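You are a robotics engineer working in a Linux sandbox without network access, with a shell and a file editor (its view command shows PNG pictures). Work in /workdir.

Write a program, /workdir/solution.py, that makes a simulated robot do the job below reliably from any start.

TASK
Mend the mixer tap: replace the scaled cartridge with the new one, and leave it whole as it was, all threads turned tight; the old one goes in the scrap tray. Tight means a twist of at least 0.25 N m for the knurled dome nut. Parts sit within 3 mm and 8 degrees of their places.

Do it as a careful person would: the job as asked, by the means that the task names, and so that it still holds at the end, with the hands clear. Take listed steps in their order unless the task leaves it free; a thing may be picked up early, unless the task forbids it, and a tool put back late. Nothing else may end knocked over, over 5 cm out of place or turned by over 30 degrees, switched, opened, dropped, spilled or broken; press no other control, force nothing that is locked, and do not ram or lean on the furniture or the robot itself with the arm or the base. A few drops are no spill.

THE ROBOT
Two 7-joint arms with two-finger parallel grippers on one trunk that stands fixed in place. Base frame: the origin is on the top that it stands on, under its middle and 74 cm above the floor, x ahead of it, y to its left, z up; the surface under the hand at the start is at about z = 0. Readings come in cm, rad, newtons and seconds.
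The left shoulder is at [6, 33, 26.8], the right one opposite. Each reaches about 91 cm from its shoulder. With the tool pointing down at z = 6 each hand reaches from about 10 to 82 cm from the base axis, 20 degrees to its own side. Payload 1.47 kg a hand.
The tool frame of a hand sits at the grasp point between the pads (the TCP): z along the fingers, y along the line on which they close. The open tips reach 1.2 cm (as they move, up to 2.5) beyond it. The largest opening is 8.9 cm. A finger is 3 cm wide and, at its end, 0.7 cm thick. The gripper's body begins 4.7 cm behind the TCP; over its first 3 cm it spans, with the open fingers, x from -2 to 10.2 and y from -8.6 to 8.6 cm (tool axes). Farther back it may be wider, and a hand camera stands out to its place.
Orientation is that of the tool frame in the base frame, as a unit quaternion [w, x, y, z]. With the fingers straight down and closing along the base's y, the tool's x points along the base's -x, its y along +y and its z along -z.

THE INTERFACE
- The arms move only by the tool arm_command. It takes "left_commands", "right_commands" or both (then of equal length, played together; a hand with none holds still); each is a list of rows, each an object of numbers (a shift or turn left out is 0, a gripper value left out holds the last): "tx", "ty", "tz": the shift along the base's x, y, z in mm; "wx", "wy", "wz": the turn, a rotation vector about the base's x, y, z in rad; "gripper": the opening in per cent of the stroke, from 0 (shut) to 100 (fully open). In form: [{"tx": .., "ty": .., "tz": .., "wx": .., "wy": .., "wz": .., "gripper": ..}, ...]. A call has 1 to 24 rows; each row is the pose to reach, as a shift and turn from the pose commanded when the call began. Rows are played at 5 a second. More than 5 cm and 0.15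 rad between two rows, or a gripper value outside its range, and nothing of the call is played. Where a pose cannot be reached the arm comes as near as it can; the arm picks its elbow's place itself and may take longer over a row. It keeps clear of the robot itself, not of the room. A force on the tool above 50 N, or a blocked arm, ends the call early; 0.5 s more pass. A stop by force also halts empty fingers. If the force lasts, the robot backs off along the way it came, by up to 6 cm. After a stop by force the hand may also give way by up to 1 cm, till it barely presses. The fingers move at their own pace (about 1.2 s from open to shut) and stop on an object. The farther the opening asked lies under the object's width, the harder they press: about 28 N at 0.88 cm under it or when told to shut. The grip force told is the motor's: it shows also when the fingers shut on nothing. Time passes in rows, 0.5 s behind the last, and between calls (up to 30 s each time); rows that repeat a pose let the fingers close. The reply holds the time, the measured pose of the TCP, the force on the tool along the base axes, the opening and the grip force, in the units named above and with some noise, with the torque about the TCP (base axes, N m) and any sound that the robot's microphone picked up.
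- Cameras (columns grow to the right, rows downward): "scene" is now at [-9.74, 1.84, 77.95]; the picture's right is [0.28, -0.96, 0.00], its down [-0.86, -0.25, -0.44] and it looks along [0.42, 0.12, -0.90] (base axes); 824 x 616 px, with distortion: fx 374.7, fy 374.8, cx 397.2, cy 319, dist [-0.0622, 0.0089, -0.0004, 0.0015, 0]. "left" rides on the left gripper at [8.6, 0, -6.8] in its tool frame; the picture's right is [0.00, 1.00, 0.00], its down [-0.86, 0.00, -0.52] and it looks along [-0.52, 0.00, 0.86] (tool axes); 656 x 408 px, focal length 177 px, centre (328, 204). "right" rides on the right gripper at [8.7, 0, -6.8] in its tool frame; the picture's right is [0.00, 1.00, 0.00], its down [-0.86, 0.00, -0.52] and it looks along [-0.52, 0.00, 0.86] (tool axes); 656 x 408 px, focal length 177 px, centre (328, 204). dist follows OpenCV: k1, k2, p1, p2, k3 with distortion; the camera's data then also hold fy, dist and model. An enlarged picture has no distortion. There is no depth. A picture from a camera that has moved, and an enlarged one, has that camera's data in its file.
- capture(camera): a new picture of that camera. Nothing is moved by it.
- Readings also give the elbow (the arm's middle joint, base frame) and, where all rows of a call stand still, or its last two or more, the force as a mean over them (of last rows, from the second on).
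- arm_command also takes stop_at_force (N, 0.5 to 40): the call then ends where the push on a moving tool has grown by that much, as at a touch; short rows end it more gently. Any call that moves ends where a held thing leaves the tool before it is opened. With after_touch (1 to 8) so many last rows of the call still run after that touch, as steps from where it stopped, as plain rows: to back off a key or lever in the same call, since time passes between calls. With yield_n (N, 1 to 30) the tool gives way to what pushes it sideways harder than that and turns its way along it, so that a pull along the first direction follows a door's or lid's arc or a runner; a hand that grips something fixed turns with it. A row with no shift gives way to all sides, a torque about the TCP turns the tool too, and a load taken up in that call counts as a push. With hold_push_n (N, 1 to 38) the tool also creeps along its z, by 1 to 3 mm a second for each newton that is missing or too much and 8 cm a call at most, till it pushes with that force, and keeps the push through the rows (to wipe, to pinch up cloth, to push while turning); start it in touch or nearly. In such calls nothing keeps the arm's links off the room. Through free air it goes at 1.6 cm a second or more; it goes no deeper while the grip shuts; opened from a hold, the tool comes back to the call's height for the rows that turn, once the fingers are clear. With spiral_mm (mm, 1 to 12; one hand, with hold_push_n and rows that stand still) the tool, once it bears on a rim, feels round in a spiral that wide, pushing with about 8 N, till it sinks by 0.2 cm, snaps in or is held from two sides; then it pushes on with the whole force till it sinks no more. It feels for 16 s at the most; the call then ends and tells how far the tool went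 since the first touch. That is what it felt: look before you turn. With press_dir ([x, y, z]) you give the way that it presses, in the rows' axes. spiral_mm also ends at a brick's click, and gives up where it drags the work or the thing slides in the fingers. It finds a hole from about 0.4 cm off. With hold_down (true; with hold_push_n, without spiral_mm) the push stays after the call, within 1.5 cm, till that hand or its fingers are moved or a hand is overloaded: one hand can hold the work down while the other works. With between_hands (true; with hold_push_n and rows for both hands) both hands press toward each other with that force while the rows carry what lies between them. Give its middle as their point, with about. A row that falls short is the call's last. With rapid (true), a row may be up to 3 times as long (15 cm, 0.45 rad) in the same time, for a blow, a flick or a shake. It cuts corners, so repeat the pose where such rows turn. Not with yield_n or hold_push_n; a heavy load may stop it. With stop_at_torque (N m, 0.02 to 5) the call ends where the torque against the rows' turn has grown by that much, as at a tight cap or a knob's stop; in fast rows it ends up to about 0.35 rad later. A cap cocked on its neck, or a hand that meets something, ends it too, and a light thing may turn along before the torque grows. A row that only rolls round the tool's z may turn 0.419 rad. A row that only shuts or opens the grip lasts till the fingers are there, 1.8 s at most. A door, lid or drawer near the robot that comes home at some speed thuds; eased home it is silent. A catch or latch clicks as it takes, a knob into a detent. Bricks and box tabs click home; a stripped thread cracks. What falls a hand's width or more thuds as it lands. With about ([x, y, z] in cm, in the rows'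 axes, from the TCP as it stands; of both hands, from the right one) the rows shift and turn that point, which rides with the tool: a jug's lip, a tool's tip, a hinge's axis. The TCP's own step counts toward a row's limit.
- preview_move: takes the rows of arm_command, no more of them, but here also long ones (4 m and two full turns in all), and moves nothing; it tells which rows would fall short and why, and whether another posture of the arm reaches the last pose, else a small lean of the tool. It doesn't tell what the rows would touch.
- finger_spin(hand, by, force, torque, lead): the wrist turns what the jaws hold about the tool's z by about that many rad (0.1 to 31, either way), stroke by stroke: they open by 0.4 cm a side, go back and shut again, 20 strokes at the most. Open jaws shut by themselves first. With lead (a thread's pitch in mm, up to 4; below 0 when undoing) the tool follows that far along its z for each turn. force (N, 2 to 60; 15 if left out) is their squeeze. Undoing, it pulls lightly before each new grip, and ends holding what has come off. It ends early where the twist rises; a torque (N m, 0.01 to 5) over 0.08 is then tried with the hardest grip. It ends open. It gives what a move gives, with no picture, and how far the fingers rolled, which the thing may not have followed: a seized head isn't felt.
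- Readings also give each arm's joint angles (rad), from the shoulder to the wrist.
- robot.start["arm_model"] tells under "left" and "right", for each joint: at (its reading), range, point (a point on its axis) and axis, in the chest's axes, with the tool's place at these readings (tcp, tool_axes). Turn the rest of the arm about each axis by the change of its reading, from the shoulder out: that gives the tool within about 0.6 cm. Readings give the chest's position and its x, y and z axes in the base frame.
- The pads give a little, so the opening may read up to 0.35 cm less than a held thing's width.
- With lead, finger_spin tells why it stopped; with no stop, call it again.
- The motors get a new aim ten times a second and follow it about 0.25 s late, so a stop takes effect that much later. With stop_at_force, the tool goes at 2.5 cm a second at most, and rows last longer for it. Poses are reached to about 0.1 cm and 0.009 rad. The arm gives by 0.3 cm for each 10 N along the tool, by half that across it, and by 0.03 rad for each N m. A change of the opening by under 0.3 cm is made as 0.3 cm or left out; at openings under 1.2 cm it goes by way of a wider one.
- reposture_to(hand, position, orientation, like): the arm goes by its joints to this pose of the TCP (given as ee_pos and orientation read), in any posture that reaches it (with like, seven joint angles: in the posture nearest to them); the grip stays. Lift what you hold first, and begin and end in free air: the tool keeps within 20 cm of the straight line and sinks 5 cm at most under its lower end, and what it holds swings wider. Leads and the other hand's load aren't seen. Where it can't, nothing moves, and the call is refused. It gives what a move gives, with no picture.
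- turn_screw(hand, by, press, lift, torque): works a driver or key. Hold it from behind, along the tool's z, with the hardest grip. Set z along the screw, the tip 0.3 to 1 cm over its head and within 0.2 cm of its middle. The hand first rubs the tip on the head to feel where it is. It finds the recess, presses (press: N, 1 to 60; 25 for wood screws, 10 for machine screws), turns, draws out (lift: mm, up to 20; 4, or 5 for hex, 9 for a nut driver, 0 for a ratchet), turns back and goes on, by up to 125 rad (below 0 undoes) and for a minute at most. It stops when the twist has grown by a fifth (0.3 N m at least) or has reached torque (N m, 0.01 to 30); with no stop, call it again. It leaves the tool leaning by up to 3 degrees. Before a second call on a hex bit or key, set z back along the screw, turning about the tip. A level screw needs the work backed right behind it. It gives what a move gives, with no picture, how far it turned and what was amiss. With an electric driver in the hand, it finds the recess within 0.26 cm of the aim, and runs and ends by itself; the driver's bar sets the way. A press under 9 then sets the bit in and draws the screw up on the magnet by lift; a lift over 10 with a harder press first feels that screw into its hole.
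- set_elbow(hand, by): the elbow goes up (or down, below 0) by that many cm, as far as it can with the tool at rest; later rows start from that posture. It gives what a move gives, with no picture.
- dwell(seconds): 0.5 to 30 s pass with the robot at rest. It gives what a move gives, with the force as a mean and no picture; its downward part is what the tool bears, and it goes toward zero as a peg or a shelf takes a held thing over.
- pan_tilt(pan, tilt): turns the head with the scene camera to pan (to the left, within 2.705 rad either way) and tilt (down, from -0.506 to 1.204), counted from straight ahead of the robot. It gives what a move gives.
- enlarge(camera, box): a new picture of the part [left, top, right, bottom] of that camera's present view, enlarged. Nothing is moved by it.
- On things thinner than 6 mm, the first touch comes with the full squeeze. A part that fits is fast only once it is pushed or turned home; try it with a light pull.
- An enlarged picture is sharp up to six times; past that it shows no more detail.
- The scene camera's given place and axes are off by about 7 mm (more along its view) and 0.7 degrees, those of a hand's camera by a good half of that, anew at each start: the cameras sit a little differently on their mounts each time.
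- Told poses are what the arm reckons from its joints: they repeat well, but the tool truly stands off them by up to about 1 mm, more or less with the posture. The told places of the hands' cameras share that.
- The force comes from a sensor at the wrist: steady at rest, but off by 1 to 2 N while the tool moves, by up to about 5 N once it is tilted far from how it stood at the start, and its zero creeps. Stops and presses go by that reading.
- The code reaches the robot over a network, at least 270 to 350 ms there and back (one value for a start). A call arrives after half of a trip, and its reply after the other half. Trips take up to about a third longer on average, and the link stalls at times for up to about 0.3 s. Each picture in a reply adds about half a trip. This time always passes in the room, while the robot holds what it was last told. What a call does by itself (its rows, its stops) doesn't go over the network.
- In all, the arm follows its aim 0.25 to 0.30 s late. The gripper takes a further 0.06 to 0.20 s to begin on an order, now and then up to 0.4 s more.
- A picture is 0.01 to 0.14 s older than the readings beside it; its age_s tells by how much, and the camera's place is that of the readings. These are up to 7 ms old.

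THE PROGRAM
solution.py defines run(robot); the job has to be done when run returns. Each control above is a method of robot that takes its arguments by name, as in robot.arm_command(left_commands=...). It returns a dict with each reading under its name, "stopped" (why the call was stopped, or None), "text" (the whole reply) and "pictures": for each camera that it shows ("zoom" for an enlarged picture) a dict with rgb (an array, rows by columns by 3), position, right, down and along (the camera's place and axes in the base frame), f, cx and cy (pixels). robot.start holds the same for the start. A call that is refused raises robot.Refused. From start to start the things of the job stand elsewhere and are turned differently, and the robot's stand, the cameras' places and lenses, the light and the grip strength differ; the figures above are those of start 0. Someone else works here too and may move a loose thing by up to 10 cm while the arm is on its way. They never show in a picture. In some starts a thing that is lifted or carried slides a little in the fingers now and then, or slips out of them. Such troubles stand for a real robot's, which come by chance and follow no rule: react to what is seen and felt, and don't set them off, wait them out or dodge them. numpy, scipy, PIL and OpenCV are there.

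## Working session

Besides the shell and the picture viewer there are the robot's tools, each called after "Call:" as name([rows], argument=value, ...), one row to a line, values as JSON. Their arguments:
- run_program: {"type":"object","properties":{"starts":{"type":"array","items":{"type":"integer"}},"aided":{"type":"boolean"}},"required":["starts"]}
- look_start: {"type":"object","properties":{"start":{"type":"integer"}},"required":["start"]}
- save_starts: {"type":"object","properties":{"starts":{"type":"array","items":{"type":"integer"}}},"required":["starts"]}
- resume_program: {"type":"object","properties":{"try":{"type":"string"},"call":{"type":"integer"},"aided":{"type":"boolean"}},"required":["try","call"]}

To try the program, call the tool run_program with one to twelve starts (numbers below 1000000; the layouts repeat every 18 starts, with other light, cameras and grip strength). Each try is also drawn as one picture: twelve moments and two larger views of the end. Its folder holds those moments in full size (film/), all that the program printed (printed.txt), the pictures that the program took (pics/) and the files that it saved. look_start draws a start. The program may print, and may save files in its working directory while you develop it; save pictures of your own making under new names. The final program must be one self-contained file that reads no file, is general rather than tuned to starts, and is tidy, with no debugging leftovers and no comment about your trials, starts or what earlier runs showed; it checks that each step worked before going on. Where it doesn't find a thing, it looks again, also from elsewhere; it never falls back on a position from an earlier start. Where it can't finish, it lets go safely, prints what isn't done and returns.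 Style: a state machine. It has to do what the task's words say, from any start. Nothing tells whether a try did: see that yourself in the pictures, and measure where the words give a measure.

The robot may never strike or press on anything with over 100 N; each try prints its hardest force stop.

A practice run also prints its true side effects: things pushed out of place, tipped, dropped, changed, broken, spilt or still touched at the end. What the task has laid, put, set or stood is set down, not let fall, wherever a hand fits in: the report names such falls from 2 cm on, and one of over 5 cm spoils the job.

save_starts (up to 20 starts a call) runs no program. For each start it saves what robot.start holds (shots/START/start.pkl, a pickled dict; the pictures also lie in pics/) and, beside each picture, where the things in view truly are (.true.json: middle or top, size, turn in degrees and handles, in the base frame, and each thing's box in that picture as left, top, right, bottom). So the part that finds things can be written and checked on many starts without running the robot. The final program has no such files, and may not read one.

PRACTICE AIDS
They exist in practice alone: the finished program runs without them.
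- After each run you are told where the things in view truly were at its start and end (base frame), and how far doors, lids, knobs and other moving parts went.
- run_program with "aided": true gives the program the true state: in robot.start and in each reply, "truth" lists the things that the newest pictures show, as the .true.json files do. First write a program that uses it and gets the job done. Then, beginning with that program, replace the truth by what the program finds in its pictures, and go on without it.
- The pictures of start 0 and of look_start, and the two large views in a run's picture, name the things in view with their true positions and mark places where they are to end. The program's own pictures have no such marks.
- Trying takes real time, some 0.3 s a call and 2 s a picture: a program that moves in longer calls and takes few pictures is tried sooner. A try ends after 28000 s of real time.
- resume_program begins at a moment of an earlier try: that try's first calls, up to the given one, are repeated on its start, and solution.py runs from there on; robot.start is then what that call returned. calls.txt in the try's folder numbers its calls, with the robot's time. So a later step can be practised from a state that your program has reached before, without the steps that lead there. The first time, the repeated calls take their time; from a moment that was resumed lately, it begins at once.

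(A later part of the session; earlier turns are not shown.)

```bash
cd /workdir; cat src/c_parts.py src/e_plan.py
```

```text
# ---------------------------------------------------------------- the things of the job

PARTS = ("lever", "nut", "old", "new")
NAMES = {"lever": "lever", "nut": "dome nut", "old": "scaled cartridge", "new": "new cartridge",
         "whole": "tap", "tray": "scrap tray", "leaflet": "leaflet"}
SEAT_HEIGHT = {"lever": 12.4, "nut": 9.6, "old": 7.7, "new": 7.7}
CLEAR_HEIGHT = {"lever": 14.2, "nut": 14.2, "old": 10.7, "new": 10.7}
PLATE_TOP, TRAY_FLOOR = 1.0, 0.4


def tap_shape():
    bolts = [ring(0.41, 1.3, x, y, count=12) for x in (-5.6, 5.6) for y in (-4.6, 4.6)]
    spout = [(-1.5, -3, 7.35), (-1.5, -12.3, 7.45), (1.5, -12.3, 7.45), (1.5, -3, 7.35)]
    plate = np.r_[grid((-6, -4.3, 4.3, 6), (-3, -1, 1, 3), [1]), grid((-4, -2, 0, 2, 4), (-5, 5), [1])]
    around = np.r_[grid((-8.5, 8.5), (-5, 0, 5), [0]), grid((-5, 0, 5), (-7.5, 7.5), [0])]
    return Shape([block((-7, 7), (-6, 6), (0, 1)), lathe((2.65, 1), (2.65, 9.5)), lathe((2.05, 9.5), (2.05, 10.7)),
                  beam((-2, 1.5, 5.2, 7.34), (-12.3, 1.5, 5.2, 7.45))],
                 bolts + [frame_of((-6.98, 6.98), (-5.98, 5.98), 0.97), spout, ring(2.65, 9.52), ring(2.04, 10.7)],
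                 spots=[("navy", plate), ("green", around), ("bare", grid([0], np.arange(-11.5, -3.5), [7.45]))],
                 spacing=0.7)


def lever_shape():
    def on_handle(x, y, depth):
        return x, y, 2.56 - 0.1 * y - depth

    rims = [[on_handle(-1.04, -1.5, root), on_handle(-1.04, -8.7, tip), on_handle(1.04, -8.7, tip),
             on_handle(1.04, -1.5, root)] for root, tip in ((0.08, 0.08), (0.92, 0.57))]
    dots = [ring(0.28, 2.6, x, 0.39, count=12) for x in (-0.39, 0.39)]
    socket = frame_of((-0.54, 0.54), (-0.54, 0.54), 0)
    faces = [on_handle(0, y, depth) for y in np.arange(-8, -2.0) for depth in (0, 0.95 + 0.04 * y)]
    return Shape([lathe((1.89, 0), (1.89, 2.22), (1.69, 2.56)),
                  beam((-0.95, 1.04, 1.71, 2.58), (-8.7, 1.04, 2.86, 3.35))],
                 [ring(1.69, 2.56), ring(1.89, 0, count=18), socket] + dots + rims, [(1.89, 0.3, 2.2)],
                 [("bare", np.r_[faces, circle(1.2, 2.56, 6), circle(1.3, 0, 6)])], 0.45, chrome=True)


def nut_shape():
    return Shape([lathe((2.62, 0), (2.62, 1.75), (2.36, 2.3), (1.22, 2.56))],
                 [ring(1.22, 2.56), ring(2.36, 2.3, count=48), ring(2.62, 1.14), ring(2.62, 0), ring(2.1, 0)],
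                 [(2.62, 0, 1.75)], [("bare", np.r_[circle(1.8, 2.44, 12), circle(2.35, 0, 12)])], chrome=True)


def cartridge_shape(body_colour, stem_colour):
    square = [(-0.5, -0.5), (0.5, -0.5), (0.5, 0.5), (-0.5, 0.5)]
    stem = [[(x, y, 4.25), (x, y, 6.3)] for x, y in square] + [frame_of((-0.35, 0.35), (-0.49, 0.49), 6.49)]
    lugs = [[(side * x, y, z) for x, y in ((1.73, -0.2), (2.0, -0.2), (2.0, 0.2), (1.73, 0.2))]
            for side in (-1, 1) for z in (2.46, 3.1)]
    lugs += [[(x, y, 2.46), (x, y, 3.1)] for x in (-2.0, 2.0) for y in (-0.2, 0.2)]
    body = np.r_[circle(1.45, 0.8, 10), circle(1.45, 1.8, 10), circle(1.45, 2.9, 8), circle(1.0, 0.28, 4)]
    top = np.r_[circle(0.86, 3.8, 6), circle(0.22, 5.5, 4), circle(0.1, 6.2, 3)]
    return Shape([lathe((1.73, 0), (1.73, 3.15)), lathe((1.14, 3.15), (1.14, 4.1), (1.04, 4.25)),
                  Solid(np.r_[grid((-0.5, 0.5), (-0.5, 0.5), (4.25, 6.3)), grid((-0.35, 0.35), (-0.49, 0.49), [6.49])]),
                  block((-2.0, 2.0), (-0.2, 0.2), (2.46, 3.1))],
                 [ring(1.73, 0), ring(1.73, 3.15), ring(1.14, 3.15), ring(1.12, 4.18, count=24)] + stem + lugs,
                 [(1.73, 0, 3.15), (1.14, 3.15, 4.1)], [(body_colour, body), (stem_colour, top)],
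                 spacing=0.25, spot_depth=0.28)


def tray_shape():
    around = np.r_[grid((-7.7, 7.7), (-4, 0, 4), [0]), grid((-4, 0, 4), (-6.7, 6.7), [0])]
    xs, ys = (-6.32, 6.32), (-5.32, 5.32)
    sides = [[(x, -4.3, 3), (x, 4.3, 3)] for x in xs] + [[(-5.3, y, 3), (5.3, y, 3)] for y in ys]
    walls = [block((x, 0.93 * x), ys, (0, 3)) for x in xs] + [block(xs, (y, 0.92 * y), (0, 3)) for y in ys]
    return Shape(walls + [block(xs, ys, (0, TRAY_FLOOR))], sides,
                 spots=[("red", grid((-5.6, -2, 2, 5.6), (-4.6, -1.5, 1.5, 4.6), [3])), ("green", around)], spacing=0.8)


def leaflet_shape():
    def on_face(spots):
        return np.array([(u, -9.65 + 0.494 * v, 0.87 * v) for u, v in spots])

    border = on_face([(-21, 0), (21, 0), (21, 30.45), (-21, 30.45), (-21, 0)])
    paper = on_face([(u, v) for u in (-20, -7, 7, 20) for v in (1, 7, 13.5, 20, 26)] + [(0, 29), (10, 29), (19, 29)])
    print_ = on_face([(-17, 18), (-12, 18), (-4, 4), (1, 4), (9.5, 3.5), (9.5, 9.5), (13, 3.5), (13, 9.5)])
    return Shape([Solid([(x, y, z) for x in (-21, 21) for y, z in ((-9.65, 0), (5.4, 26.5), (9.65, 0))])], [border],
                 spots=[("pale", paper), ("dark", print_), ("green", grid(np.arange(-20, 21, 5), [-12.5], [0]))],
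                 spacing=2.0)


def whole_shape(tap, nut, lever):
    """The tap with its nut and lever on."""
    pieces = ((tap, shift()), (nut, shift(z=SEAT_HEIGHT["nut"])), (lever, shift(z=SEAT_HEIGHT["lever"])))
    return Shape([Solid(carry(pose, solid.corners)) for shape, pose in pieces for solid in shape.solids],
                 [carry(pose, line) for shape, pose in pieces for line in shape.creases], (),
                 [(colour, carry(pose, points)) for shape, pose in (pieces[0], pieces[2]) for colour, points in shape.spots])


def rests(shape, tilts, yaws):
    """The poses in which a thing may lie on level ground, with its middle over the origin."""
    return [shape.grounded(turn(z=yaw) @ tilt) for tilt in tilts for yaw in np.radians(yaws)]


SHAPES = {"tap": tap_shape(), "lever": lever_shape(), "nut": nut_shape(), "old": cartridge_shape("bare", "bare"),
          "new": cartridge_shape("blue", "pale"), "tray": tray_shape(), "leaflet": leaflet_shape()}
SHAPES["whole"] = whole_shape(SHAPES["tap"], SHAPES["nut"], SHAPES["lever"])
ALL_ROUND = range(0, 360, 10)
UPRIGHT = {name: rests(SHAPES[name], [shift()], yaws) for name, yaws in (
    ("whole", ALL_ROUND), ("tray", range(0, 180, 10)), ("leaflet", range(-200, 21, 6)), ("lever", ALL_ROUND),
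    ("nut", [0]), ("old", range(0, 180, 20)), ("new", range(0, 180, 20)))}
TOPPLED = {"lever": rests(SHAPES["lever"], [turn(x=0.098) @ turn(y=angle) for angle in (-np.pi / 2, np.pi / 2)]
                          + [turn(x=0.388), turn(x=-0.08) @ turn(y=np.pi)], ALL_ROUND),
           "nut": rests(SHAPES["nut"], [turn(x=np.pi)], [0]) + rests(SHAPES["nut"], [turn(x=np.pi / 2)], ALL_ROUND),
           "old": rests(SHAPES["old"], [turn(x=np.pi / 2)], ALL_ROUND),
           "new": rests(SHAPES["new"], [turn(x=np.pi / 2)], ALL_ROUND)}
RESTS = {name: poses + TOPPLED.get(name, []) for name, poses in UPRIGHT.items()}
ALIKE_TURNS = {name: np.radians(turns) for name, turns in (
    ("lever", [0]), ("nut", range(0, 360, 15)), ("old", [0, 180]), ("new", [0, 180]), ("tray", [0, 180]))}
PERIOD = {"lever": 2 * np.pi, "nut": 1e-3, "old": np.pi, "new": np.pi}
CAMERA_MAST = [block((-10, 8), (-2.5, 2.5), (7, 11)), lathe((5.5, 0), (5.5, 8)),
               Solid(np.r_[circle(2.5, 10) - [3, 0, 0], circle(2.5, 45) - [11, 0, 0]])]


# ---------------------------------------------------------------- grips

HOVER = 4.5
SPARE_OPENING = 1.8
MOST_LEAN = 1.15


class Grip(NamedTuple):
    """A way to hold a part: the tool's pose in its frame. A square grip is the one for fitting it to the tap."""

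    tool: np.ndarray
    width: float
    cost: float = 0.0
    square: bool = False


def grips_at(centre, width, costs, fits=False, frame=np.eye(4)):
    """Grips from all sides on a place of a part; costs are by the turn of the closing line, in degrees."""
    grips = []
    for (yaw, cost), pitch in itertools.product(costs.items(), np.arange(-180, 180, 7.5)):
        towards = shift(*centre) @ frame @ turn(z=np.radians(yaw)) @ DOWN @ turn(y=np.radians(pitch))
        for aside, depth, extra in ((0, 1.0, 0), (0, 0.55, 0.7), (-0.8, 0.55, 1.5), (0.8, 0.55, 1.5)):
            grips.append(Grip(towards @ shift(x=aside, z=depth - tip_reach(width)), width, cost + extra,
                              fits and pitch == 0 and extra == 0))
    return grips


def cartridge_grips():
    return (grips_at((0, 0, 5.5), 1.0, {90: 0, -90: 0, 0: 0.6, 180: 0.6}, fits=True)
            + grips_at((0, 0, 1.5), 3.5, dict.fromkeys(range(0, 360, 30), 3.0)))


GRIPS = {"lever": grips_at((0, 0, 1.35), 3.8, {side + yaw: 0.05 * abs(yaw) for side in (-90, 90)
                                              for yaw in range(-30, 31, 15)}, fits=True)
         + grips_at((0, -3.9, 2.6), 2.1, {90: 4.0, -90: 4.0})
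         + grips_at((0, -3.9, 2.6), 0.65, {90: 4.0, -90: 4.0}, frame=turn(y=np.pi / 2)),
         "nut": grips_at((0, 0, 1.35), 5.25, dict.fromkeys(range(0, 360, 15), 0.0), fits=True),
         "old": cartridge_grips()}
GRIPS["new"] = GRIPS["old"]


def lean_of(tool):
    return np.arccos(np.clip(-tool[..., 2, 2], -1.0, 1.0))


def clears_ground(tools, width, level=0.0):
    """Whether the hand stays off the ground at some poses, both open and shut on a width."""
    balls = np.r_[finger_balls(width), finger_balls(width + SPARE_OPENING), PALM_BALLS + [0, 0, 0, 0.5]]
    return (tools[..., 2, :3] @ balls[:, :3].T + tools[..., 2, 3:] - balls[:, 3]).min(-1) > level + 0.2


def fits_round(name, grip):
    """Whether the hand can come to a grip and shut with nothing but its pads touching the part."""
    coming = [moved_balls(shift(z=-back), hand_balls(grip.width + SPARE_OPENING)) for back in (0, 1.2, 2.4, 3.6)]
    balls = moved_balls(grip.tool, np.vstack(coming + [finger_balls(grip.width + 0.4)]))
    return SHAPES[name].gap(balls[:, :3], balls[:, 3]) > 0


def stance(name, grip):
    """The most upright pose in which a part can be set on the ground with a grip, or None."""
    axis, angle = unit(np.cross(grip.tool[:3, 2], [0, 0, -1.0])), lean_of(grip.tool)
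    for tilt in np.arange(max(0.0, angle - MOST_LEAN), angle + 0.05, 0.05):
        pose = SHAPES[name].grounded(turn(*axis * tilt))
        if clears_ground(pose @ grip.tool, grip.width):
            return pose
    return None


def level_stance(name, pose):
    """The pose on the ground, upright or lying, that is nearest to a pose."""
    axis = unit(np.cross(pose[:3, 2], [0, 0, 1.0]))
    return SHAPES[name].grounded(turn(*axis * wrapped(tilt_of(pose), np.pi / 2)) @ pose)


# ---------------------------------------------------------------- the room

class Misfit(NamedTuple):
    aside: float
    up: float
    tilt: float
    yaw: float

    def within(self, up):
        return self.aside < 0.28 and self.up < up and self.tilt < 0.07 + 0.1 * up and abs(self.yaw) < 0.11


class Room:
    """What is known of the table and of the things on it, and where a hand may go."""

    def __init__(self, arms):
        self.arms, self.mat, self.poses, self.last_seen = arms, Mat(), {}, {}

    def set_tap(self, pose):
        """Notes the pose of the tap while it is still whole."""
        self.poses["tap"] = pose
        self.poses.update({name: self.seat(name) for name in ("old", "nut", "lever")})

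    def other(self, arm):
        return next(each for each in self.arms if each is not arm)

    def seat(self, name):
        return self.poses["tap"] @ shift(z=SEAT_HEIGHT[name])

    def over_tap(self, pose, aside=2):
        return "tap" in self.poses and pose[2, 3] > 7 and np.hypot(*(pose - self.poses["tap"])[:2, 3]) < aside

    def on_tap(self, name):
        return self.over_tap(self.poses[name])

    def misfit(self, name):
        """How far a part on the tap is from its seat: aside, up, tilted and turned."""
        pose = inverse(self.seat(name)) @ self.poses[name]
        return Misfit(np.hypot(*pose[:2, 3]), pose[2, 3], tilt_of(pose), wrapped(yaw_of(pose), PERIOD[name]))

    def in_tray(self, name):
        middle = carry(inverse(self.poses["tray"]) @ self.poses[name], SHAPES[name].middle)
        return bool((np.abs(middle) < [5.5, 4.5, 4.5]).all())

    def ground(self, places, name):
        """Some places where a thing may lie: for a part they are raised on the tap's plate and in the tray."""
        places = np.array(places, float) * [1, 1, 0]
        for base, half, level in (("tap", (7, 6), PLATE_TOP), ("tray", (6, 5), TRAY_FLOOR)):
            if name in PARTS and base in self.poses:
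                places[(np.abs(carry(inverse(self.poses[base]), places)[:, :2]) < half).all(1), 2] = level
        return places

    def open_mat(self, step):
        """Points on the mat, a step apart, but not at the feet of the arms."""
        places = self.mat.places(step)
        return places[np.all([arm.polar(places.T)[0] > 8 for arm in self.arms], axis=0)]

    def hider(self, *skip, without=None):
        """A test of which points the robot (without one arm) and the things (but some) hide from a view."""
        poses = {**self.poses, **{arm.held: arm.load_pose for arm in self.arms if arm.held}}
        things = [(SHAPES[name], inverse(pose), -1.5 if name == "leaflet" else 0.0)
                  for name, pose in poses.items() if name not in skip]
        robot = np.vstack([arm.foot if arm is without else arm.balls() for arm in self.arms])

        def hidden(view, points):
            balls = robot[np.linalg.norm(robot[:, :3] - view.eye, axis=1) > robot[:, 3] + 1.5]
            rays, centres = points - view.eye, balls[:, :3] - view.eye
            lengths = np.linalg.norm(rays, axis=1, keepdims=True)
            ahead = rays @ centres.T / lengths
            misses = (centres ** 2).sum(1) - ahead ** 2 + (ahead - np.clip(ahead, 0, lengths)) ** 2
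            covers = [(misses < balls[:, 3] ** 2).any(1)] + [solid.entry(view.eye, points) < 1 for solid in CAMERA_MAST]
            covers += [shape.hides(carry(into, view.eye), carry(into, points), depth) for shape, into, depth in things]
            return np.any(covers, axis=0)

        return hidden

    def gap(self, balls, skip=()):
        """The least distance of some balls from the things, and from the wall behind the table."""
        points, radii = balls[:, :3], balls[:, 3]
        gaps = [SHAPES[name].gap(carry(inverse(pose), points), radii)
                for name, pose in self.poses.items() if name not in skip]
        return min(gaps + [(self.mat.room_ahead(points) - radii).min()])

    def link_gap(self, arm, joints):
        return self.gap(arm.link_balls(joints))

    def robot_gap(self, arm, balls, guarded=None):
        """The least distance of some balls at the end of one arm from the mast and, if need be larger, from the arms."""
        arms = np.vstack([each.foot if each is arm else each.balls() for each in self.arms])
        gaps = [(solid.distance(balls[:, :3]) - balls[:, 3]).min() for solid in CAMERA_MAST]
        return min(*gaps, ball_gap(balls if guarded is None else guarded, arms))

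    def strain(self, arm, tool, opening, skip=()):
        """How awkward a pose of the hand is, from 0 up; None where it is out of reach or touches something."""
        fingers, palm = moved_balls(tool, finger_balls(opening)), moved_balls(tool, PALM_BALLS)
        gap = min(self.gap(fingers, skip), self.gap(palm) - 0.5)
        own = self.robot_gap(arm, np.r_[fingers, palm], moved_balls(tool, guard_balls(opening)))
        if gap < 0.2 or own < -0.8:
            return None
        joints = arm.posture(tool)
        if joints is None or (links := self.link_gap(arm, joints)) < 0.5:
            return None
        elbow, wrist, roll = joints[3], joints[5], abs(joints[6])
        excess = np.array([2.5 - gap, 5 - own, 4 - links, elbow - 2.9, 1.35 - elbow, 0.3 - wrist, roll, roll - 2.0])
        return np.maximum(excess, 0) @ [1, 0.5, 0.5, 8, 4, 4, 0.15, 3]

    def stage(self, arm, poses):
        """The first of some poses, as far as an arm may follow them before its elbow has to be put back on top."""
        for count, joints in enumerate(arm.course(poses)):
            if abs(joints[2]) > max(0.08, self.link_gap(arm, joints) / 8):
                return poses[:max(1, count)]
        return poses

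    def links_pass(self, arm, poses):
        """Whether an arm's links stay off the things and the wall on a way, with the elbow on top."""
        least = min(0.5, self.link_gap(arm, arm.joints) - 0.5)
        return all(self.link_gap(arm, joints) > least for joints in map(arm.posture, poses[::2]) if joints is not None)

    def path(self, arm, goal, opening):
        """The poses up and round the arm's foot to over a goal, as low as is clear, and those down to it; or None."""
        start, polars = arm.aim, []
        for tool, near in ((start, -arm.sense * arm.joints[6]), (goal, 0.0)):
            reach, bearing = arm.polar(tool[:3, 3])
            roll = near + wrapped(yaw_of(tool) - bearing - near)
            polars.append((np.array([reach, bearing, roll]), inverse(standing(*tool[:3, 3], yaw_of(tool))) @ tool))
        (first, first_lean), (last, last_lean) = polars
        length = np.hypot(last[0] - first[0], (last[1] - first[1]) * max(first[0], last[0]))
        angle = abs(last[1:].sum() - first[1:].sum()) + apart(first_lean, last_lean)[1]
        level = []
        for share in np.linspace(0, 1, 2 + int(max(length / 3.0, abs(goal - start)[2, 3] / 3.0, angle / 0.13))):
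            reach, bearing, roll = first + share * (last - first)
            x, y = arm.shoulder[:2] + reach * np.array([np.cos(bearing), np.sin(bearing)])
            level.append(standing(x, y, 0, bearing + roll) @ blend(first_lean, last_lean, share))

        def swept(poses, balls=arm.end_balls(opening)):
            return np.vstack([moved_balls(pose, balls) for pose in poses])

        ends, sweep = swept([start, goal]), swept(level)
        at_ends = min(0.5, self.gap(ends) - 0.05)
        wanted = min(2.0, max(at_ends, 0.3 * length), self.gap(ends + [0, 0, 50, 0]) - 0.05)
        lowest = (8.0 if length > 4 else 3.0) - (sweep[:, 2] - sweep[:, 3]).min()
        slope = np.linspace(start[2, 3], goal[2, 3], len(level))
        for guard in (np.r_[guard_balls(opening), arm.load_balls()], arm.end_balls(opening)):
            own_at_ends = min(0.0, self.robot_gap(arm, ends, swept([start, goal], guard)) - 0.05)
            for height in np.arange(max(min(slope.max(), 24.0), lowest), 47.0, 1.5):
                across = [shift(z=max(height, z)) @ pose for z, pose in zip(slope, level)]
                sweep = swept(across)
                if self.gap(sweep) > wanted and self.robot_gap(arm, sweep, swept(across, guard)) > own_at_ends:
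                    up, down = straight(start, across[0]), straight(across[-1], goal)
                    clear = self.gap(swept(up + down)) >= at_ends and self.links_pass(arm, up + across + down)
                    return (up + across[1:], down) if clear else None
        return None

    def retreats(self, arm, places):
        """High poses of a hand with their postures, those first at which the arm is far from the air over some places."""
        def crowding(joints):
            balls = arm.balls_at(STROKE, *joints)[len(arm.foot):]
            balls = balls[balls[:, 3] > 3]
            gaps = np.linalg.norm(balls[:, None, :2] - np.array(places)[:, :2], axis=2) - balls[:, 3:]
            return np.exp(-gaps / 6).max(1).sum() + 0.05 * abs(joints[2]) + 10 * (self.gap(balls) < 3)

        options = []
        for reach, bearing in itertools.product((26, 36), np.radians(np.arange(-120, 121, 15))):
            tool = standing(*arm.shoulder[:2], 38, bearing) @ shift(x=reach) @ DOWN
            strain = self.strain(arm, tool, STROKE)
            if strain is not None:
                postures = (arm.posture(tool, swivel) for swivel in (0, -0.6, 0.6, -1.2, 1.2))
                joints = min((each for each in postures if each is not None), key=crowding)
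                outside = self.mat.margin(place_of(tool)) == 0
                options.append((strain + 10 * crowding(joints) + 2 * outside + 0.02 * apart(tool, arm.aim)[0], (tool, joints)))
        return cheapest(options)

    def free_spots(self, arm, name):
        """Places on the bare mat where an arm can stand a part and take it up again, roomy and near the tap first."""
        tap = place_of(self.poses["tap"])
        places, options, spots = self.mat.places(2.0, tap, 50), [], []
        for place, margin in zip(places, self.mat.margin(places)):
            reach = arm.polar(place)[0]
            if place[0] > 10 and 24 < reach < 60:
                column = np.array([[*place[:2], 2, 3.0], [*place[:2], 9, 4.5], [*place[:2], 16, 6.0]])
                own = self.robot_gap(arm, np.r_[column, [[*place[:2], 34, 8.0]]])
                gap = min(self.gap(column, [name]), own - 2, margin - 5)
                cost = 0.1 * np.linalg.norm(place - tap) + 0.6 * max(0, 6 - gap) + 0.2 * max(0, 30 - reach)
                options.append((cost if gap > 0 else None, place))
        for place in cheapest(options):
            if all(np.linalg.norm(place - spot) > 3.5 for spot in spots):
                spots.append(place)
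        return spots

    def tray_spots(self):
        return carry(self.poses["tray"], sorted(grid((0, -1.7, 1.7, -3.4, 3.4), (0, -2.4, 2.4), [TRAY_FLOOR]).tolist(),
                                                key=lambda spot: np.hypot(*spot[:2])))

    def placings(self, arm, name, grip, pose, spots, room):
        """The ways to set a part down on some spots in a stance, with some room round it, as (strain, pose)."""
        hand_yaw = yaw_of(pose @ grip.tool)
        for spot in spots:
            bearing = arm.polar(spot)[1]
            options = []
            for roll in np.radians([0, 30, -30, 60, -60, 90, -90, 120, -120, 145, -145]):
                placed = standing(*spot, bearing + roll - hand_yaw) @ pose
                outline = moved_balls(placed, SHAPES[name].balls)
                outline[:, 2] = np.maximum(outline[:, 2], 1.5)
                if min(self.gap(outline, [name]), self.robot_gap(arm, outline)) > room:
                    strain = self.strain(arm, placed @ grip.tool, grip.width + SPARE_OPENING, [name])
                    if strain is not None and arm.posture(shift(z=6) @ placed @ grip.tool) is not None:
                        options.append((strain, placed))
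                if len(options) == 3:
                    break
            yield from sorted(options, key=lambda option: option[0])

    def seatings(self, arm, name, grip):
        """The ways to fit a part to the tap with a grip, as (strain, pose)."""
        seats = [self.seat(name) @ turn(z=angle) for angle in ALIKE_TURNS[name]]
        for seat in sorted(seats, key=lambda seat: abs(arm.roll(seat @ grip.tool))):
            strain = self.strain(arm, seat @ grip.tool, grip.width + SPARE_OPENING, PARTS)
            if strain is not None:
                yield strain, seat

    def grips(self, arm, name, rate):
        """The grips by which an arm can take a part, the best first; rate(grip) is a further cost, or None."""
        pose, grips = self.poses[name], GRIPS[name]
        tools, widths = pose @ np.array([grip.tool for grip in grips]), np.array([grip.width for grip in grips])
        usable = (lean_of(tools) < MOST_LEAN) & (np.abs(tools[:, 2, 1]) < 0.3 + np.sin(tilt_of(pose)) * self.on_tap(name))
        for width in np.unique(widths):
            usable[widths == width] &= clears_ground(tools[widths == width], width)

        def access(grip):
            tool = pose @ grip.tool
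            if not fits_round(name, grip) or arm.posture(tool @ shift(z=-HOVER)) is None:
                return None
            return self.strain(arm, tool, grip.width + SPARE_OPENING, [name])

        return cheapest_by_stages(((grips[i].cost + 3 * lean_of(tools[i]) + 2 * abs(tools[i, 2, 1]), grips[i])
                                   for i in np.flatnonzero(usable)), rate, access)
```

```bash
cd /workdir; cat src/d_vision.py
```

```text
# ---------------------------------------------------------------- pictures

DIRECTIONS = 8


def ramp(values, zero, one):
    return np.clip((values - zero) / (one - zero), 0, 1)


def camera_pose(picture):
    pose = shift(*picture["position"])
    pose[:3, :3] = Rotation.from_matrix(np.c_[picture["right"], picture["down"], picture["along"]]).as_matrix()
    return pose


class View:
    """A picture with its camera."""

    def __init__(self, picture, correction=np.eye(4), told=None):
        self.rgb = picture["rgb"]
        self.told = camera_pose(picture) if told is None else told
        self.focal = np.array([picture["f"], picture.get("fy", picture["f"])], float)
        self.centre = np.array([picture["cx"], picture["cy"]]) - 0.5
        self.dist = np.array(picture.get("dist", np.zeros(5)), float)
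        self.size = np.array(self.rgb.shape[1::-1])
        self.correct(correction)

    def correct(self, correction):
        """Moves the camera by what is known of the error of its mount."""
        self.camera = self.told @ correction
        self.eye = place_of(self.camera)

    def project(self, points):
        local = (np.asarray(points, float) - self.eye) @ self.camera[:3, :3]
        flat = np.clip(local[..., :2] / np.maximum(local[..., 2:], 1e-3), -2.5, 2.5)
        square = flat[..., :1] ** 2 + flat[..., 1:] ** 2
        return self.centre + self.focal * flat * (1 + square * (self.dist[0] + square * self.dist[1]))

    def scale(self, point):
        """Pixels per cm at a point."""
        return self.focal[0] / max((point - self.eye) @ self.camera[:3, 2], 3.0)

    def shows(self, pixels, border=0):
        return ((pixels >= border) & (pixels <= self.size - 1 - border)).all(-1)

    def cells(self, points):
        """The rows and columns in which some points lie."""
        pixels = np.clip(self.project(points) + 0.5, 0, self.size - 1).astype(int)
        return pixels[..., 1], pixels[..., 0]

    def on_level(self, pixels, z):
        """Where the rays through some pixels meet a level plane."""
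        seen = (np.asarray(pixels, float) - self.centre) / self.focal
        flat = seen
        for _ in range(5):
            square = (flat ** 2).sum(-1, keepdims=True)
            flat = seen / (1 + square * (self.dist[0] + square * self.dist[1]))
        rays = np.concatenate([flat, np.ones_like(flat[..., :1])], -1) @ self.camera[:3, :3].T
        return self.eye + rays * (z - self.eye[2]) / np.minimum(rays[..., 2:], -1e-3)

    def sample(self, image, pixels):
        """Values of an image of this view's size at some pixels."""
        flat = np.asarray(pixels, np.float32).reshape(-1, 2)
        padded = np.r_[flat, np.zeros((-len(flat) % 512, 2), np.float32)].reshape(-1, 512, 2)
        values = cv2.remap(image, padded[..., 0], padded[..., 1], cv2.INTER_LINEAR, borderMode=cv2.BORDER_REPLICATE)
        return values.reshape((-1,) + image.shape[2:])[:len(flat)].reshape(np.shape(pixels)[:-1] + image.shape[2:])

    def normals(self, points, tangents):
        """The directions in the picture across some edges."""
        along = unit(self.project(points + 0.01 * tangents) - self.project(points))
        return along[..., ::-1] * [1, -1]

    @cached_property
    def colours(self):
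        """How much each pixel has of each colour, with the green mat as the standard of light and tint."""
        red, green, blue = np.log(cv2.GaussianBlur(self.rgb, (0, 0), 0.8).astype(np.float32) + 6).transpose(2, 0, 1)
        leafy, warm = 2 * green - red - blue, red - blue
        mat = (leafy > 0.27) & (np.abs(warm) < 0.35)
        tint, level = (np.median(warm[mat]), np.median(green[mat])) if mat.mean() > 0.01 else (0.0, 4.6)
        warm, light = warm - tint, green - level
        grassy = ramp(leafy, 0.16, 0.28) * ramp(np.abs(warm), 0.4, 0.25)
        ruddy = ramp(-leafy, 0.4, 0.7) * ramp(warm, 0.5, 0.8)
        navy = ramp(-warm, 0.08, 0.2) * ramp(-warm, 0.9, 0.7) * ramp(leafy, 0.25, 0.12) * ramp(light, 0.4, 0.1)
        ground, vivid = np.minimum(grassy + ruddy + navy, 1), ramp(-warm, 0.5, 0.8)
        return {"green": grassy, "red": ruddy, "navy": navy, "ground": ground, "blue": vivid,
                "bare": (1 - ground) * (1 - vivid), "lit": ramp(np.max([red, green, blue], axis=0) - level, -1.2, -0.8),
                "pale": ramp(np.abs(leafy), 0.22, 0.12) * ramp(np.abs(warm), 0.4, 0.25) * ramp(light, -0.3, 0.1),
                "dark": (1 - grassy) * ramp(light, 0.2, -0.2)}

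    @cached_property
    def gradients(self):
        """The products of the picture's gradients, in units of a faint edge."""
        smooth = cv2.GaussianBlur(np.log(self.rgb.astype(np.float32) + 25), (0, 0), 1.0)
        across, down = cv2.Sobel(smooth, -1, 1, 0) / 8, cv2.Sobel(smooth, -1, 0, 1) / 8
        products = np.dstack([(across * across).sum(2), (across * down).sum(2), (down * down).sum(2)])
        return products / (0.02 + 2 * np.sqrt(np.median(products[..., 0] + products[..., 2]))) ** 2


def contrast(products, normals):
    """How clear an edge across some normals is, from 0 to 1."""
    x, y = normals[..., 0], normals[..., 1]
    across = products[..., 0] * x * x + 2 * products[..., 1] * x * y + products[..., 2] * y * y
    along = products[..., 0] + products[..., 2] - across
    strength = np.maximum(np.sqrt(np.maximum(across, 0)) - 1.5 * np.sqrt(np.maximum(along, 0)), 0)
    return strength / (strength + 1)


def direction_of(normals):
    return np.round(np.arctan2(normals[..., 1], normals[..., 0]) / np.pi * DIRECTIONS).astype(int) % DIRECTIONS


def moved(pose, motion, frame):
    """A pose after a small shift and turn along the axes of a frame."""
    return frame @ shift(*motion[:3]) @ turn(*motion[3:]) @ inverse(frame) @ pose


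class Trace:
    """The edges of a thing that a view should show, and what the picture has within some reach of them."""

    def __init__(self, view, shape, pose, hidden, reach):
        points, tangents = shape.edges(carry(inverse(pose), view.eye))
        placed = carry(pose, points)
        seen = view.shows(view.project(placed), 4) & ~hidden(view, placed)
        self.view, self.points = view, points[seen]
        self.pixels = view.project(placed[seen])
        self.normals = view.normals(placed[seen], tangents[seen] @ pose[:3, :3].T)
        self.scale = view.scale(carry(pose, shape.middle))
        self.noise = 2.0 + 0.03 * self.scale
        self.half = int(np.clip(np.ceil(2 * reach * self.scale), 6, 240))
        self.ladder = 0.5 * np.arange(-self.half, self.half + 1)
        self.strength = np.zeros((0, len(self.ladder)))
        if seen.any():
            rungs = self.pixels[:, None] + self.ladder[:, None] * self.normals[:, None]
            self.strength = contrast(view.sample(view.gradients, rungs), self.normals[:, None])

    def offsets(self, pose):
        """How many pixels across themselves the edges move when the thing has another pose."""
        return ((self.view.project(carry(pose, self.points)) - self.pixels) * self.normals).sum(1)

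    def agreement(self, offsets, slack):
        """The sum of the contrast met with each column of offsets."""
        width = max(1.0, 2 * slack * self.scale)
        near = ndimage.gaussian_filter1d(ndimage.maximum_filter1d(self.strength, 2 * int(width / 2) + 1), width / 2)
        rungs = np.clip(np.round(2 * offsets).astype(int) + self.half, 0, 2 * self.half)
        return np.take_along_axis(near, rungs, 1).sum(0)

    def nearest(self, offsets, slack):
        """The offsets and contrasts of the best edges near some offsets."""
        width = max(1.2, slack * self.scale)
        crests = np.where(self.strength >= ndimage.maximum_filter1d(self.strength, 3), self.strength, 0)
        merit = crests * np.exp(-0.5 * ((self.ladder - offsets[:, None]) / width) ** 2)
        return self.ladder[merit.argmax(1)], merit.max(1)


class Fit:
    """The pose at which a shape's edges best match a view, and the share of them that is then met.

    The spread tells how far the first pose may be off, along and about the axes of a frame.
    """

    def __init__(self, shape, view, pose, spread, hidden, frame=None):
        frame = shift(*carry(pose, shape.middle)) if frame is None else frame
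        spread = np.maximum(spread, 1e-4)
        prior, motion = np.diag(spread ** -2.0), np.zeros(6)
        draws = np.random.default_rng(0).normal(size=(6, 1500))
        reach = 2 * max(spread[:3].max(), spread[3:].max() * shape.radius, 0.05)
        while True:
            self.pose = moved(pose, motion, frame)
            trace = Trace(view, shape, self.pose, hidden, 1.5 * reach)
            self.count, self.support = len(trace.points), 0.0
            if self.count < 12:
                return
            if reach < 0.04:
                break
            rates = np.column_stack([trace.offsets(moved(pose, motion + step, frame)) / 1e-3
                                     for step in 1e-3 * np.eye(6)])
            stiffness = rates.T @ rates / self.count / (trace.scale * reach / 2.5) ** 2
            steps = np.linalg.cholesky(np.linalg.inv(stiffness + prior)) @ draws
            merits = trace.agreement(rates @ steps, reach / 6) / self.count
            step = steps[:, np.argmax(merits - 0.002 * (((motion + steps.T) / spread) ** 2).sum(1))]
            for _ in range(2):
                targets, weights = trace.nearest(rates @ step, reach / 6)
                weighted = rates.T * (weights / trace.noise) ** 2
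                step = np.linalg.solve(prior + weighted @ rates, weighted @ targets - prior @ motion)
            motion, reach = motion + step, reach / 2.5
        self.support = float(ramp(trace.nearest(np.zeros(self.count), 0.05)[1], 0.2, 0.5).mean())


def best_fit(shape, view, starts, spreads, hidden, merit, frame=None):
    """The best fit from some starts with the first spread, or with a wider one where that is clearly better."""
    best = max((Fit(shape, view, start, spreads[0], hidden, frame) for start in starts), key=merit)
    for spread in spreads[1:]:
        freer = Fit(shape, view, best.pose, spread, hidden, frame)
        if merit(freer) > merit(best) + 0.06:
            best = freer
    return best


class Search:
    """Tries a shape at many places and turns in one view, by its colours and edges."""

    def __init__(self, view, shape, hidden):
        self.view, self.shape = view, shape
        columns, rows = np.meshgrid(*(np.arange(1.5, size, 4) for size in view.size))
        covered = hidden(view, view.on_level(np.c_[columns.ravel(), rows.ravel()], 1.5)).reshape(rows.shape)
        self.open = cv2.resize(1 - covered.astype(np.float32), tuple(view.size))
        self.open[[0, -1]] = self.open[:, [0, -1]] = 0
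        self.colours = {colour: share * self.open for colour, share in view.colours.items()}
        angles = np.arange(DIRECTIONS) * np.pi / DIRECTIONS
        self.edges = np.float32([contrast(view.gradients, normal) for normal in np.c_[np.cos(angles), np.sin(angles)]])

    def widened_edges(self, pixels):
        width = 2 * int(min(pixels, 30)) + 1
        return np.array([cv2.dilate(each, np.ones((width, width), np.uint8)) for each in self.edges])

    def oddness(self, blur):
        """An image: above 0 where the shape's main colour shows and nothing known explains it, below 0 on the ground."""
        colours = self.view.colours
        odd = (colours[self.shape.spots[0][0]] * colours["lit"] - colours["ground"]) * cv2.erode(self.open, np.ones((9, 9)))
        return cv2.GaussianBlur(odd, (0, 0), blur) * self.open

    def guesses(self, rests, places, step, count):
        """The most likely poses on some places that lie a step apart, as (score, pose)."""
        view, shape = self.view, self.shape
        span, height = 0.5 * shape.radius, min(0.5 * shape.middle[2], 2.0)
        inside, outside = (view.sample(self.colours[shape.spots[0][0]], view.project(places[:, None] + probes))
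                           for probes in (grid(*[np.linspace(-span, span, 5)] * 2, [height]),
                                          circle(shape.radius + 1.5, height, 16)))
        votes = inside.mean(1) * (1 - outside.mean(1)) ** 4
        found = []
        while len(found) < count and votes.max(initial=0) > 0.03:
            distances = np.linalg.norm(places - places[votes.argmax()], axis=1)
            found.append(self.best_in(rests, places[distances < 0.6 * shape.radius + 1.0], step)[0])
            votes[distances < 0.6 * shape.radius + 0.5] = 0
        return found

    def best_in(self, rests, places, step):
        """The best (score, pose) on some close places for each way of lying, the best first."""
        centre = places.mean(0)
        scale = self.view.scale(centre + self.shape.middle * [0, 0, 1])
        edges, found = self.widened_edges(max(1, round(0.6 * step * scale))) * self.open, []
        for rest in rests:
            pose, shifts = shift(*centre) @ rest, places - centre
            scores = self.outline(pose, shifts, edges) * self.tint(pose, shifts)
            found.append((scores.max(), shift(*places[scores.argmax()]) @ rest))
        kinds = {}
        for score, pose in sorted(found, key=lambda guess: -guess[0]):
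            kinds.setdefault(round(2 * tilt_of(pose)), (score, pose))
        return list(kinds.values())

    def mean(self, images, points, shifts, layers=0):
        """The mean of some images at some points, for each shift of them; it counts less where much is hidden."""
        rows, columns = self.view.cells(shifts[:, None] + points)
        return images[layers, rows, columns].sum(1) / np.maximum(self.open[rows, columns].sum(1), 0.6 * len(points))

    def outline(self, pose, shifts, edges):
        """How well some edge images agree with the shape at some shifts from a pose, from 0 to 1."""
        points, tangents = self.shape.edges(carry(inverse(pose), self.view.eye))
        if len(points) < 8:
            return np.zeros(len(shifts))
        chosen = np.linspace(0, len(points) - 1, min(len(points), 70)).astype(int)
        points = carry(pose, points[chosen])
        layers = direction_of(self.view.normals(points, tangents[chosen] @ pose[:3, :3].T))
        return self.mean(edges, points, shifts, layers)

    def tint(self, pose, shifts=np.zeros((1, 3))):
        """How well the colours agree with the shape at some shifts from a pose, from 0 to 1."""
        eye = carry(inverse(pose), self.view.eye)
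        spots = [(colour, carry(pose, each)) for colour, each in self.shape.seen_spots(eye)]
        if not len(spots[0][1]):
            return np.zeros(len(shifts))
        if all(colour != "green" for colour, _ in spots):
            spots.append(("ground", self.around(pose)))
        shares = np.array([self.mean(self.colours[colour][None], each, shifts) for colour, each in spots if len(each)])
        return np.sqrt(shares.mean(0) * (0.2 + 0.8 * shares.min(0)))

    def around(self, pose):
        """Points on the ground that are seen just outside the shape."""
        pixels = self.view.project(carry(pose, self.shape.corners))
        outward = circle(1.0, count=14)[:, :2]
        rim = pixels[(pixels @ outward.T).argmax(0)] + 0.8 * self.view.scale(place_of(pose)) * outward
        return self.view.on_level(rim, 0.0)


WAYS = unit(np.array([way for way in itertools.product(range(-3, 4), repeat=3) if 3 in np.abs(way)], float))


@lru_cache
def aspects(shape, count=60, step=0.55):
    """What shows of a shape from each of the ways: the share of its usual area, and samples about its middle.

    These are points and normals of its surface, and points, tangents and normals of its edges.
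    """
    skin = grid(*map(np.arange, shape.corners.min(0) - 0.2, shape.corners.max(0) + step, [step] * 3))
    skin = skin[np.abs(shape.distance(skin)) < step / 2]
    normals = shape.outward(skin)
    skin -= normals * shape.distance(skin)[:, None]
    areas, samples, shares = [], [], (np.arange(count) + 0.5) / count
    for way in WAYS:
        eye = shape.middle + 25 * way
        seen = np.cumsum(np.maximum(normals @ way, 0) * ~shape.hides(eye, skin))
        on_skin = np.searchsorted(seen, shares * seen[-1])
        points, tangents = (each[(shares * len(each)).astype(int)] for each in shape.edges(eye))
        areas.append(4 * seen[-1] / len(skin))
        samples.append([skin[on_skin] - shape.middle, normals[on_skin], points - shape.middle, tangents,
                        shape.outward(points)])
    return np.array(areas), np.float32(samples)


class Swarm:
    """The pose of a part near a place, however it lies, from several views: many poses are tried and the best bettered."""

    STAGES = ((250, 0.6, 2), (80, 0.35, 3), (25, 0.18, 5), (10, 0.09, 8), (4, 0.04, 6))

    def __init__(self, name, searches, place):
        self.shape, self.searches, self.place = SHAPES[name], searches, place
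        self.random, self.outline = np.random.default_rng(0), self.shape.balls[:, :3] - self.shape.middle
        points = place * [1, 1, 0] + grid(*[np.arange(-7, 7, 0.5)] * 2, np.arange(0.5, 19, 0.5))
        oddness = sum(each.oddness(0.5 * each.view.scale(place))[each.view.cells(points)] for each in searches)
        likely = points[np.argsort(-oddness)[:200]]
        turns = Rotation.random(15000, 0).as_matrix()
        touched = self.random.choice(self.outline, len(turns))[..., None]
        middles = self.random.choice(likely, len(turns)) - 0.7 * (turns @ touched)[..., 0]
        self.blur(0.8)
        scores = self.scores(turns, middles)
        for count, slack, rounds in self.STAGES:
            order = np.argsort(-scores)
            kinds = np.c_[2 * turns[..., 2], 2 * turns[..., 1] * (name == "lever"), (middles - middles[order[0]]) / 3]
            kept = order[np.sort(np.unique(kinds[order].round(), axis=0, return_index=True)[1])[:count]]
            turns, middles = turns[kept], middles[kept]
            self.blur(slack)
            for _ in range(rounds):
                turns, middles, scores = self.bettered(turns, middles, slack)
        best = [scores.argmax()]
        self.pose = shift(*middles[best][0])
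        self.pose[:3, :3] = turns[best]
        self.pose = self.pose @ shift(*-self.shape.middle)
        area, in_the_open, edges = self.agreement(turns[best], middles[best])[:, 0]
        self.terms = area, in_the_open, edges
        self.merit = edges * ramp(area / max(in_the_open, 0.1), 0.1, 0.4) * (0.9 if self.shape.chrome else 1.15)

    def blur(self, slack):
        self.images = []
        for search in self.searches:
            pixels = slack * search.view.scale(self.place)
            edges = [cv2.GaussianBlur(each, (0, 0), max(0.5, pixels / 2)) for each in search.widened_edges(pixels)]
            self.images.append((search.oddness(max(0.5, 0.6 * pixels)), np.array(edges)))

    def agreement(self, turns, middles):
        """For some poses: the odd area explained, the area in the open, and how clear the edges are.

        Chrome shows only where it mirrors what is above; elsewhere it looks like the ground.
        """
        (areas, samples), terms = aspects(self.shape), []
        for search, (oddness, edges) in zip(self.searches, self.images):
            view, towards = search.view, unit(search.view.eye - middles)[:, None]
            ways = (towards @ turns @ WAYS.T)[:, 0].argmax(1)
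            skin, facing, points, tangents, sides = samples[ways].swapaxes(0, 1) @ turns.swapaxes(1, 2)
            mirrored = 2 * (facing * towards).sum(2) * facing[..., 2] - towards[..., 2]
            bright, clear = np.maximum([ramp(mirrored, -0.15, 0.15), ramp(sides[..., 2], -0.5, 0)], not self.shape.chrome)
            cells, points = view.cells(skin + middles[:, None]), points + middles[:, None]
            contrasts = edges[(direction_of(view.normals(points, tangents)), *view.cells(points))]
            terms.append([areas[ways] * (bright * image[cells]).mean(1) for image in (oddness, search.open)]
                         + [(clear * contrasts).mean(1) / np.maximum(clear.mean(1), 0.5)])
        return np.mean(terms, axis=0)

    def scores(self, turns, middles):
        area, _, edges = np.hstack([self.agreement(turns[first:first + 1000], middles[first:first + 1000])
                                    for first in range(0, len(turns), 1000)])
        lowest = (turns[:, 2] @ self.outline.T).min(1) + middles[:, 2]
        return area + edges + 0.3 * np.minimum(lowest + 0.2, 0)

    def bettered(self, turns, middles, slack):
        """Each pose replaced by the best of some near it, with its score."""
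        count, tries = len(turns), int(np.clip(3000 / len(turns), 12, 120))
        sizes = slack * self.random.uniform(0.2, 1.5, (count, tries, 1)) * (np.arange(tries) > 0)[:, None]
        shifts, spins = (sizes * self.random.normal(size=(2, count, tries, 3))).reshape(2, -1, 3)
        variances = self.outline.var(0)
        spins = Rotation.from_rotvec(spins / np.sqrt(variances.sum() - variances)).as_matrix()
        turns, middles = np.repeat(turns, tries, axis=0) @ spins, np.repeat(middles, tries, axis=0) + shifts
        scores = self.scores(turns, middles)
        best = scores.reshape(count, tries).argmax(1) + tries * np.arange(count)
        return turns[best], middles[best], scores[best]


class Mat:
    """A map of where the table's green mat has been seen."""

    CELL, LOW, HIGH = 0.5, np.array([-20.0, -95.0]), np.array([100.0, 95.0])

    def __init__(self):
        xs, ys = (np.arange(low, high, self.CELL) for low, high in zip(self.LOW, self.HIGH))
        self.points = grid(xs, ys, [0]).reshape(len(xs), len(ys), 3)
        self.seen = np.zeros(self.points.shape[:2], bool)
        self.depth = np.zeros(self.seen.shape)
        bearings = np.radians(np.arange(-45, 46, 15))
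        self.ahead = np.c_[np.cos(bearings), np.sin(bearings), 0 * bearings]
        self.limits = np.zeros(len(bearings))

    def add(self, view):
        pixels = view.project(self.points)
        green = (view.sample(view.colours["green"], pixels) > 0.9) & view.shows(pixels, 3)
        self.seen |= ndimage.binary_opening(green, iterations=4)
        labels, count = ndimage.label(self.seen)
        if count:
            table = labels == 1 + np.argmax(np.bincount(labels.ravel())[1:])
            self.limits = (self.points[table] @ self.ahead.T).max(0)
            hull = cv2.convexHull(np.argwhere(table)[:, ::-1].astype(np.int32))
            inside = cv2.fillConvexPoly(np.zeros(table.shape, np.uint8), hull, 1)
            self.depth = ndimage.distance_transform_edt(np.pad(inside, 1))[1:-1, 1:-1] * self.CELL

    def room_ahead(self, points):
        """How far points lie before a wall that may stand at the mat's far edge, with what juts out from it."""
        return (self.limits - points @ self.ahead.T).min(1) - 3.5

    def margin(self, points):
        """How far points lie inside the mat's edge."""
        cells = np.clip(np.round((points[..., :2] - self.LOW) / self.CELL), 0, np.array(self.depth.shape) - 1).astype(int)
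        return self.depth[cells[..., 0], cells[..., 1]]

    def places(self, step, centre=(0, 0), radius=np.inf):
        """Points on the mat, a step apart."""
        every = max(1, round(step / self.CELL))
        points = self.points[::every, ::every][self.depth[::every, ::every] > 0]
        return points[np.linalg.norm(points[:, :2] - np.asarray(centre)[:2], axis=1) < radius]
```

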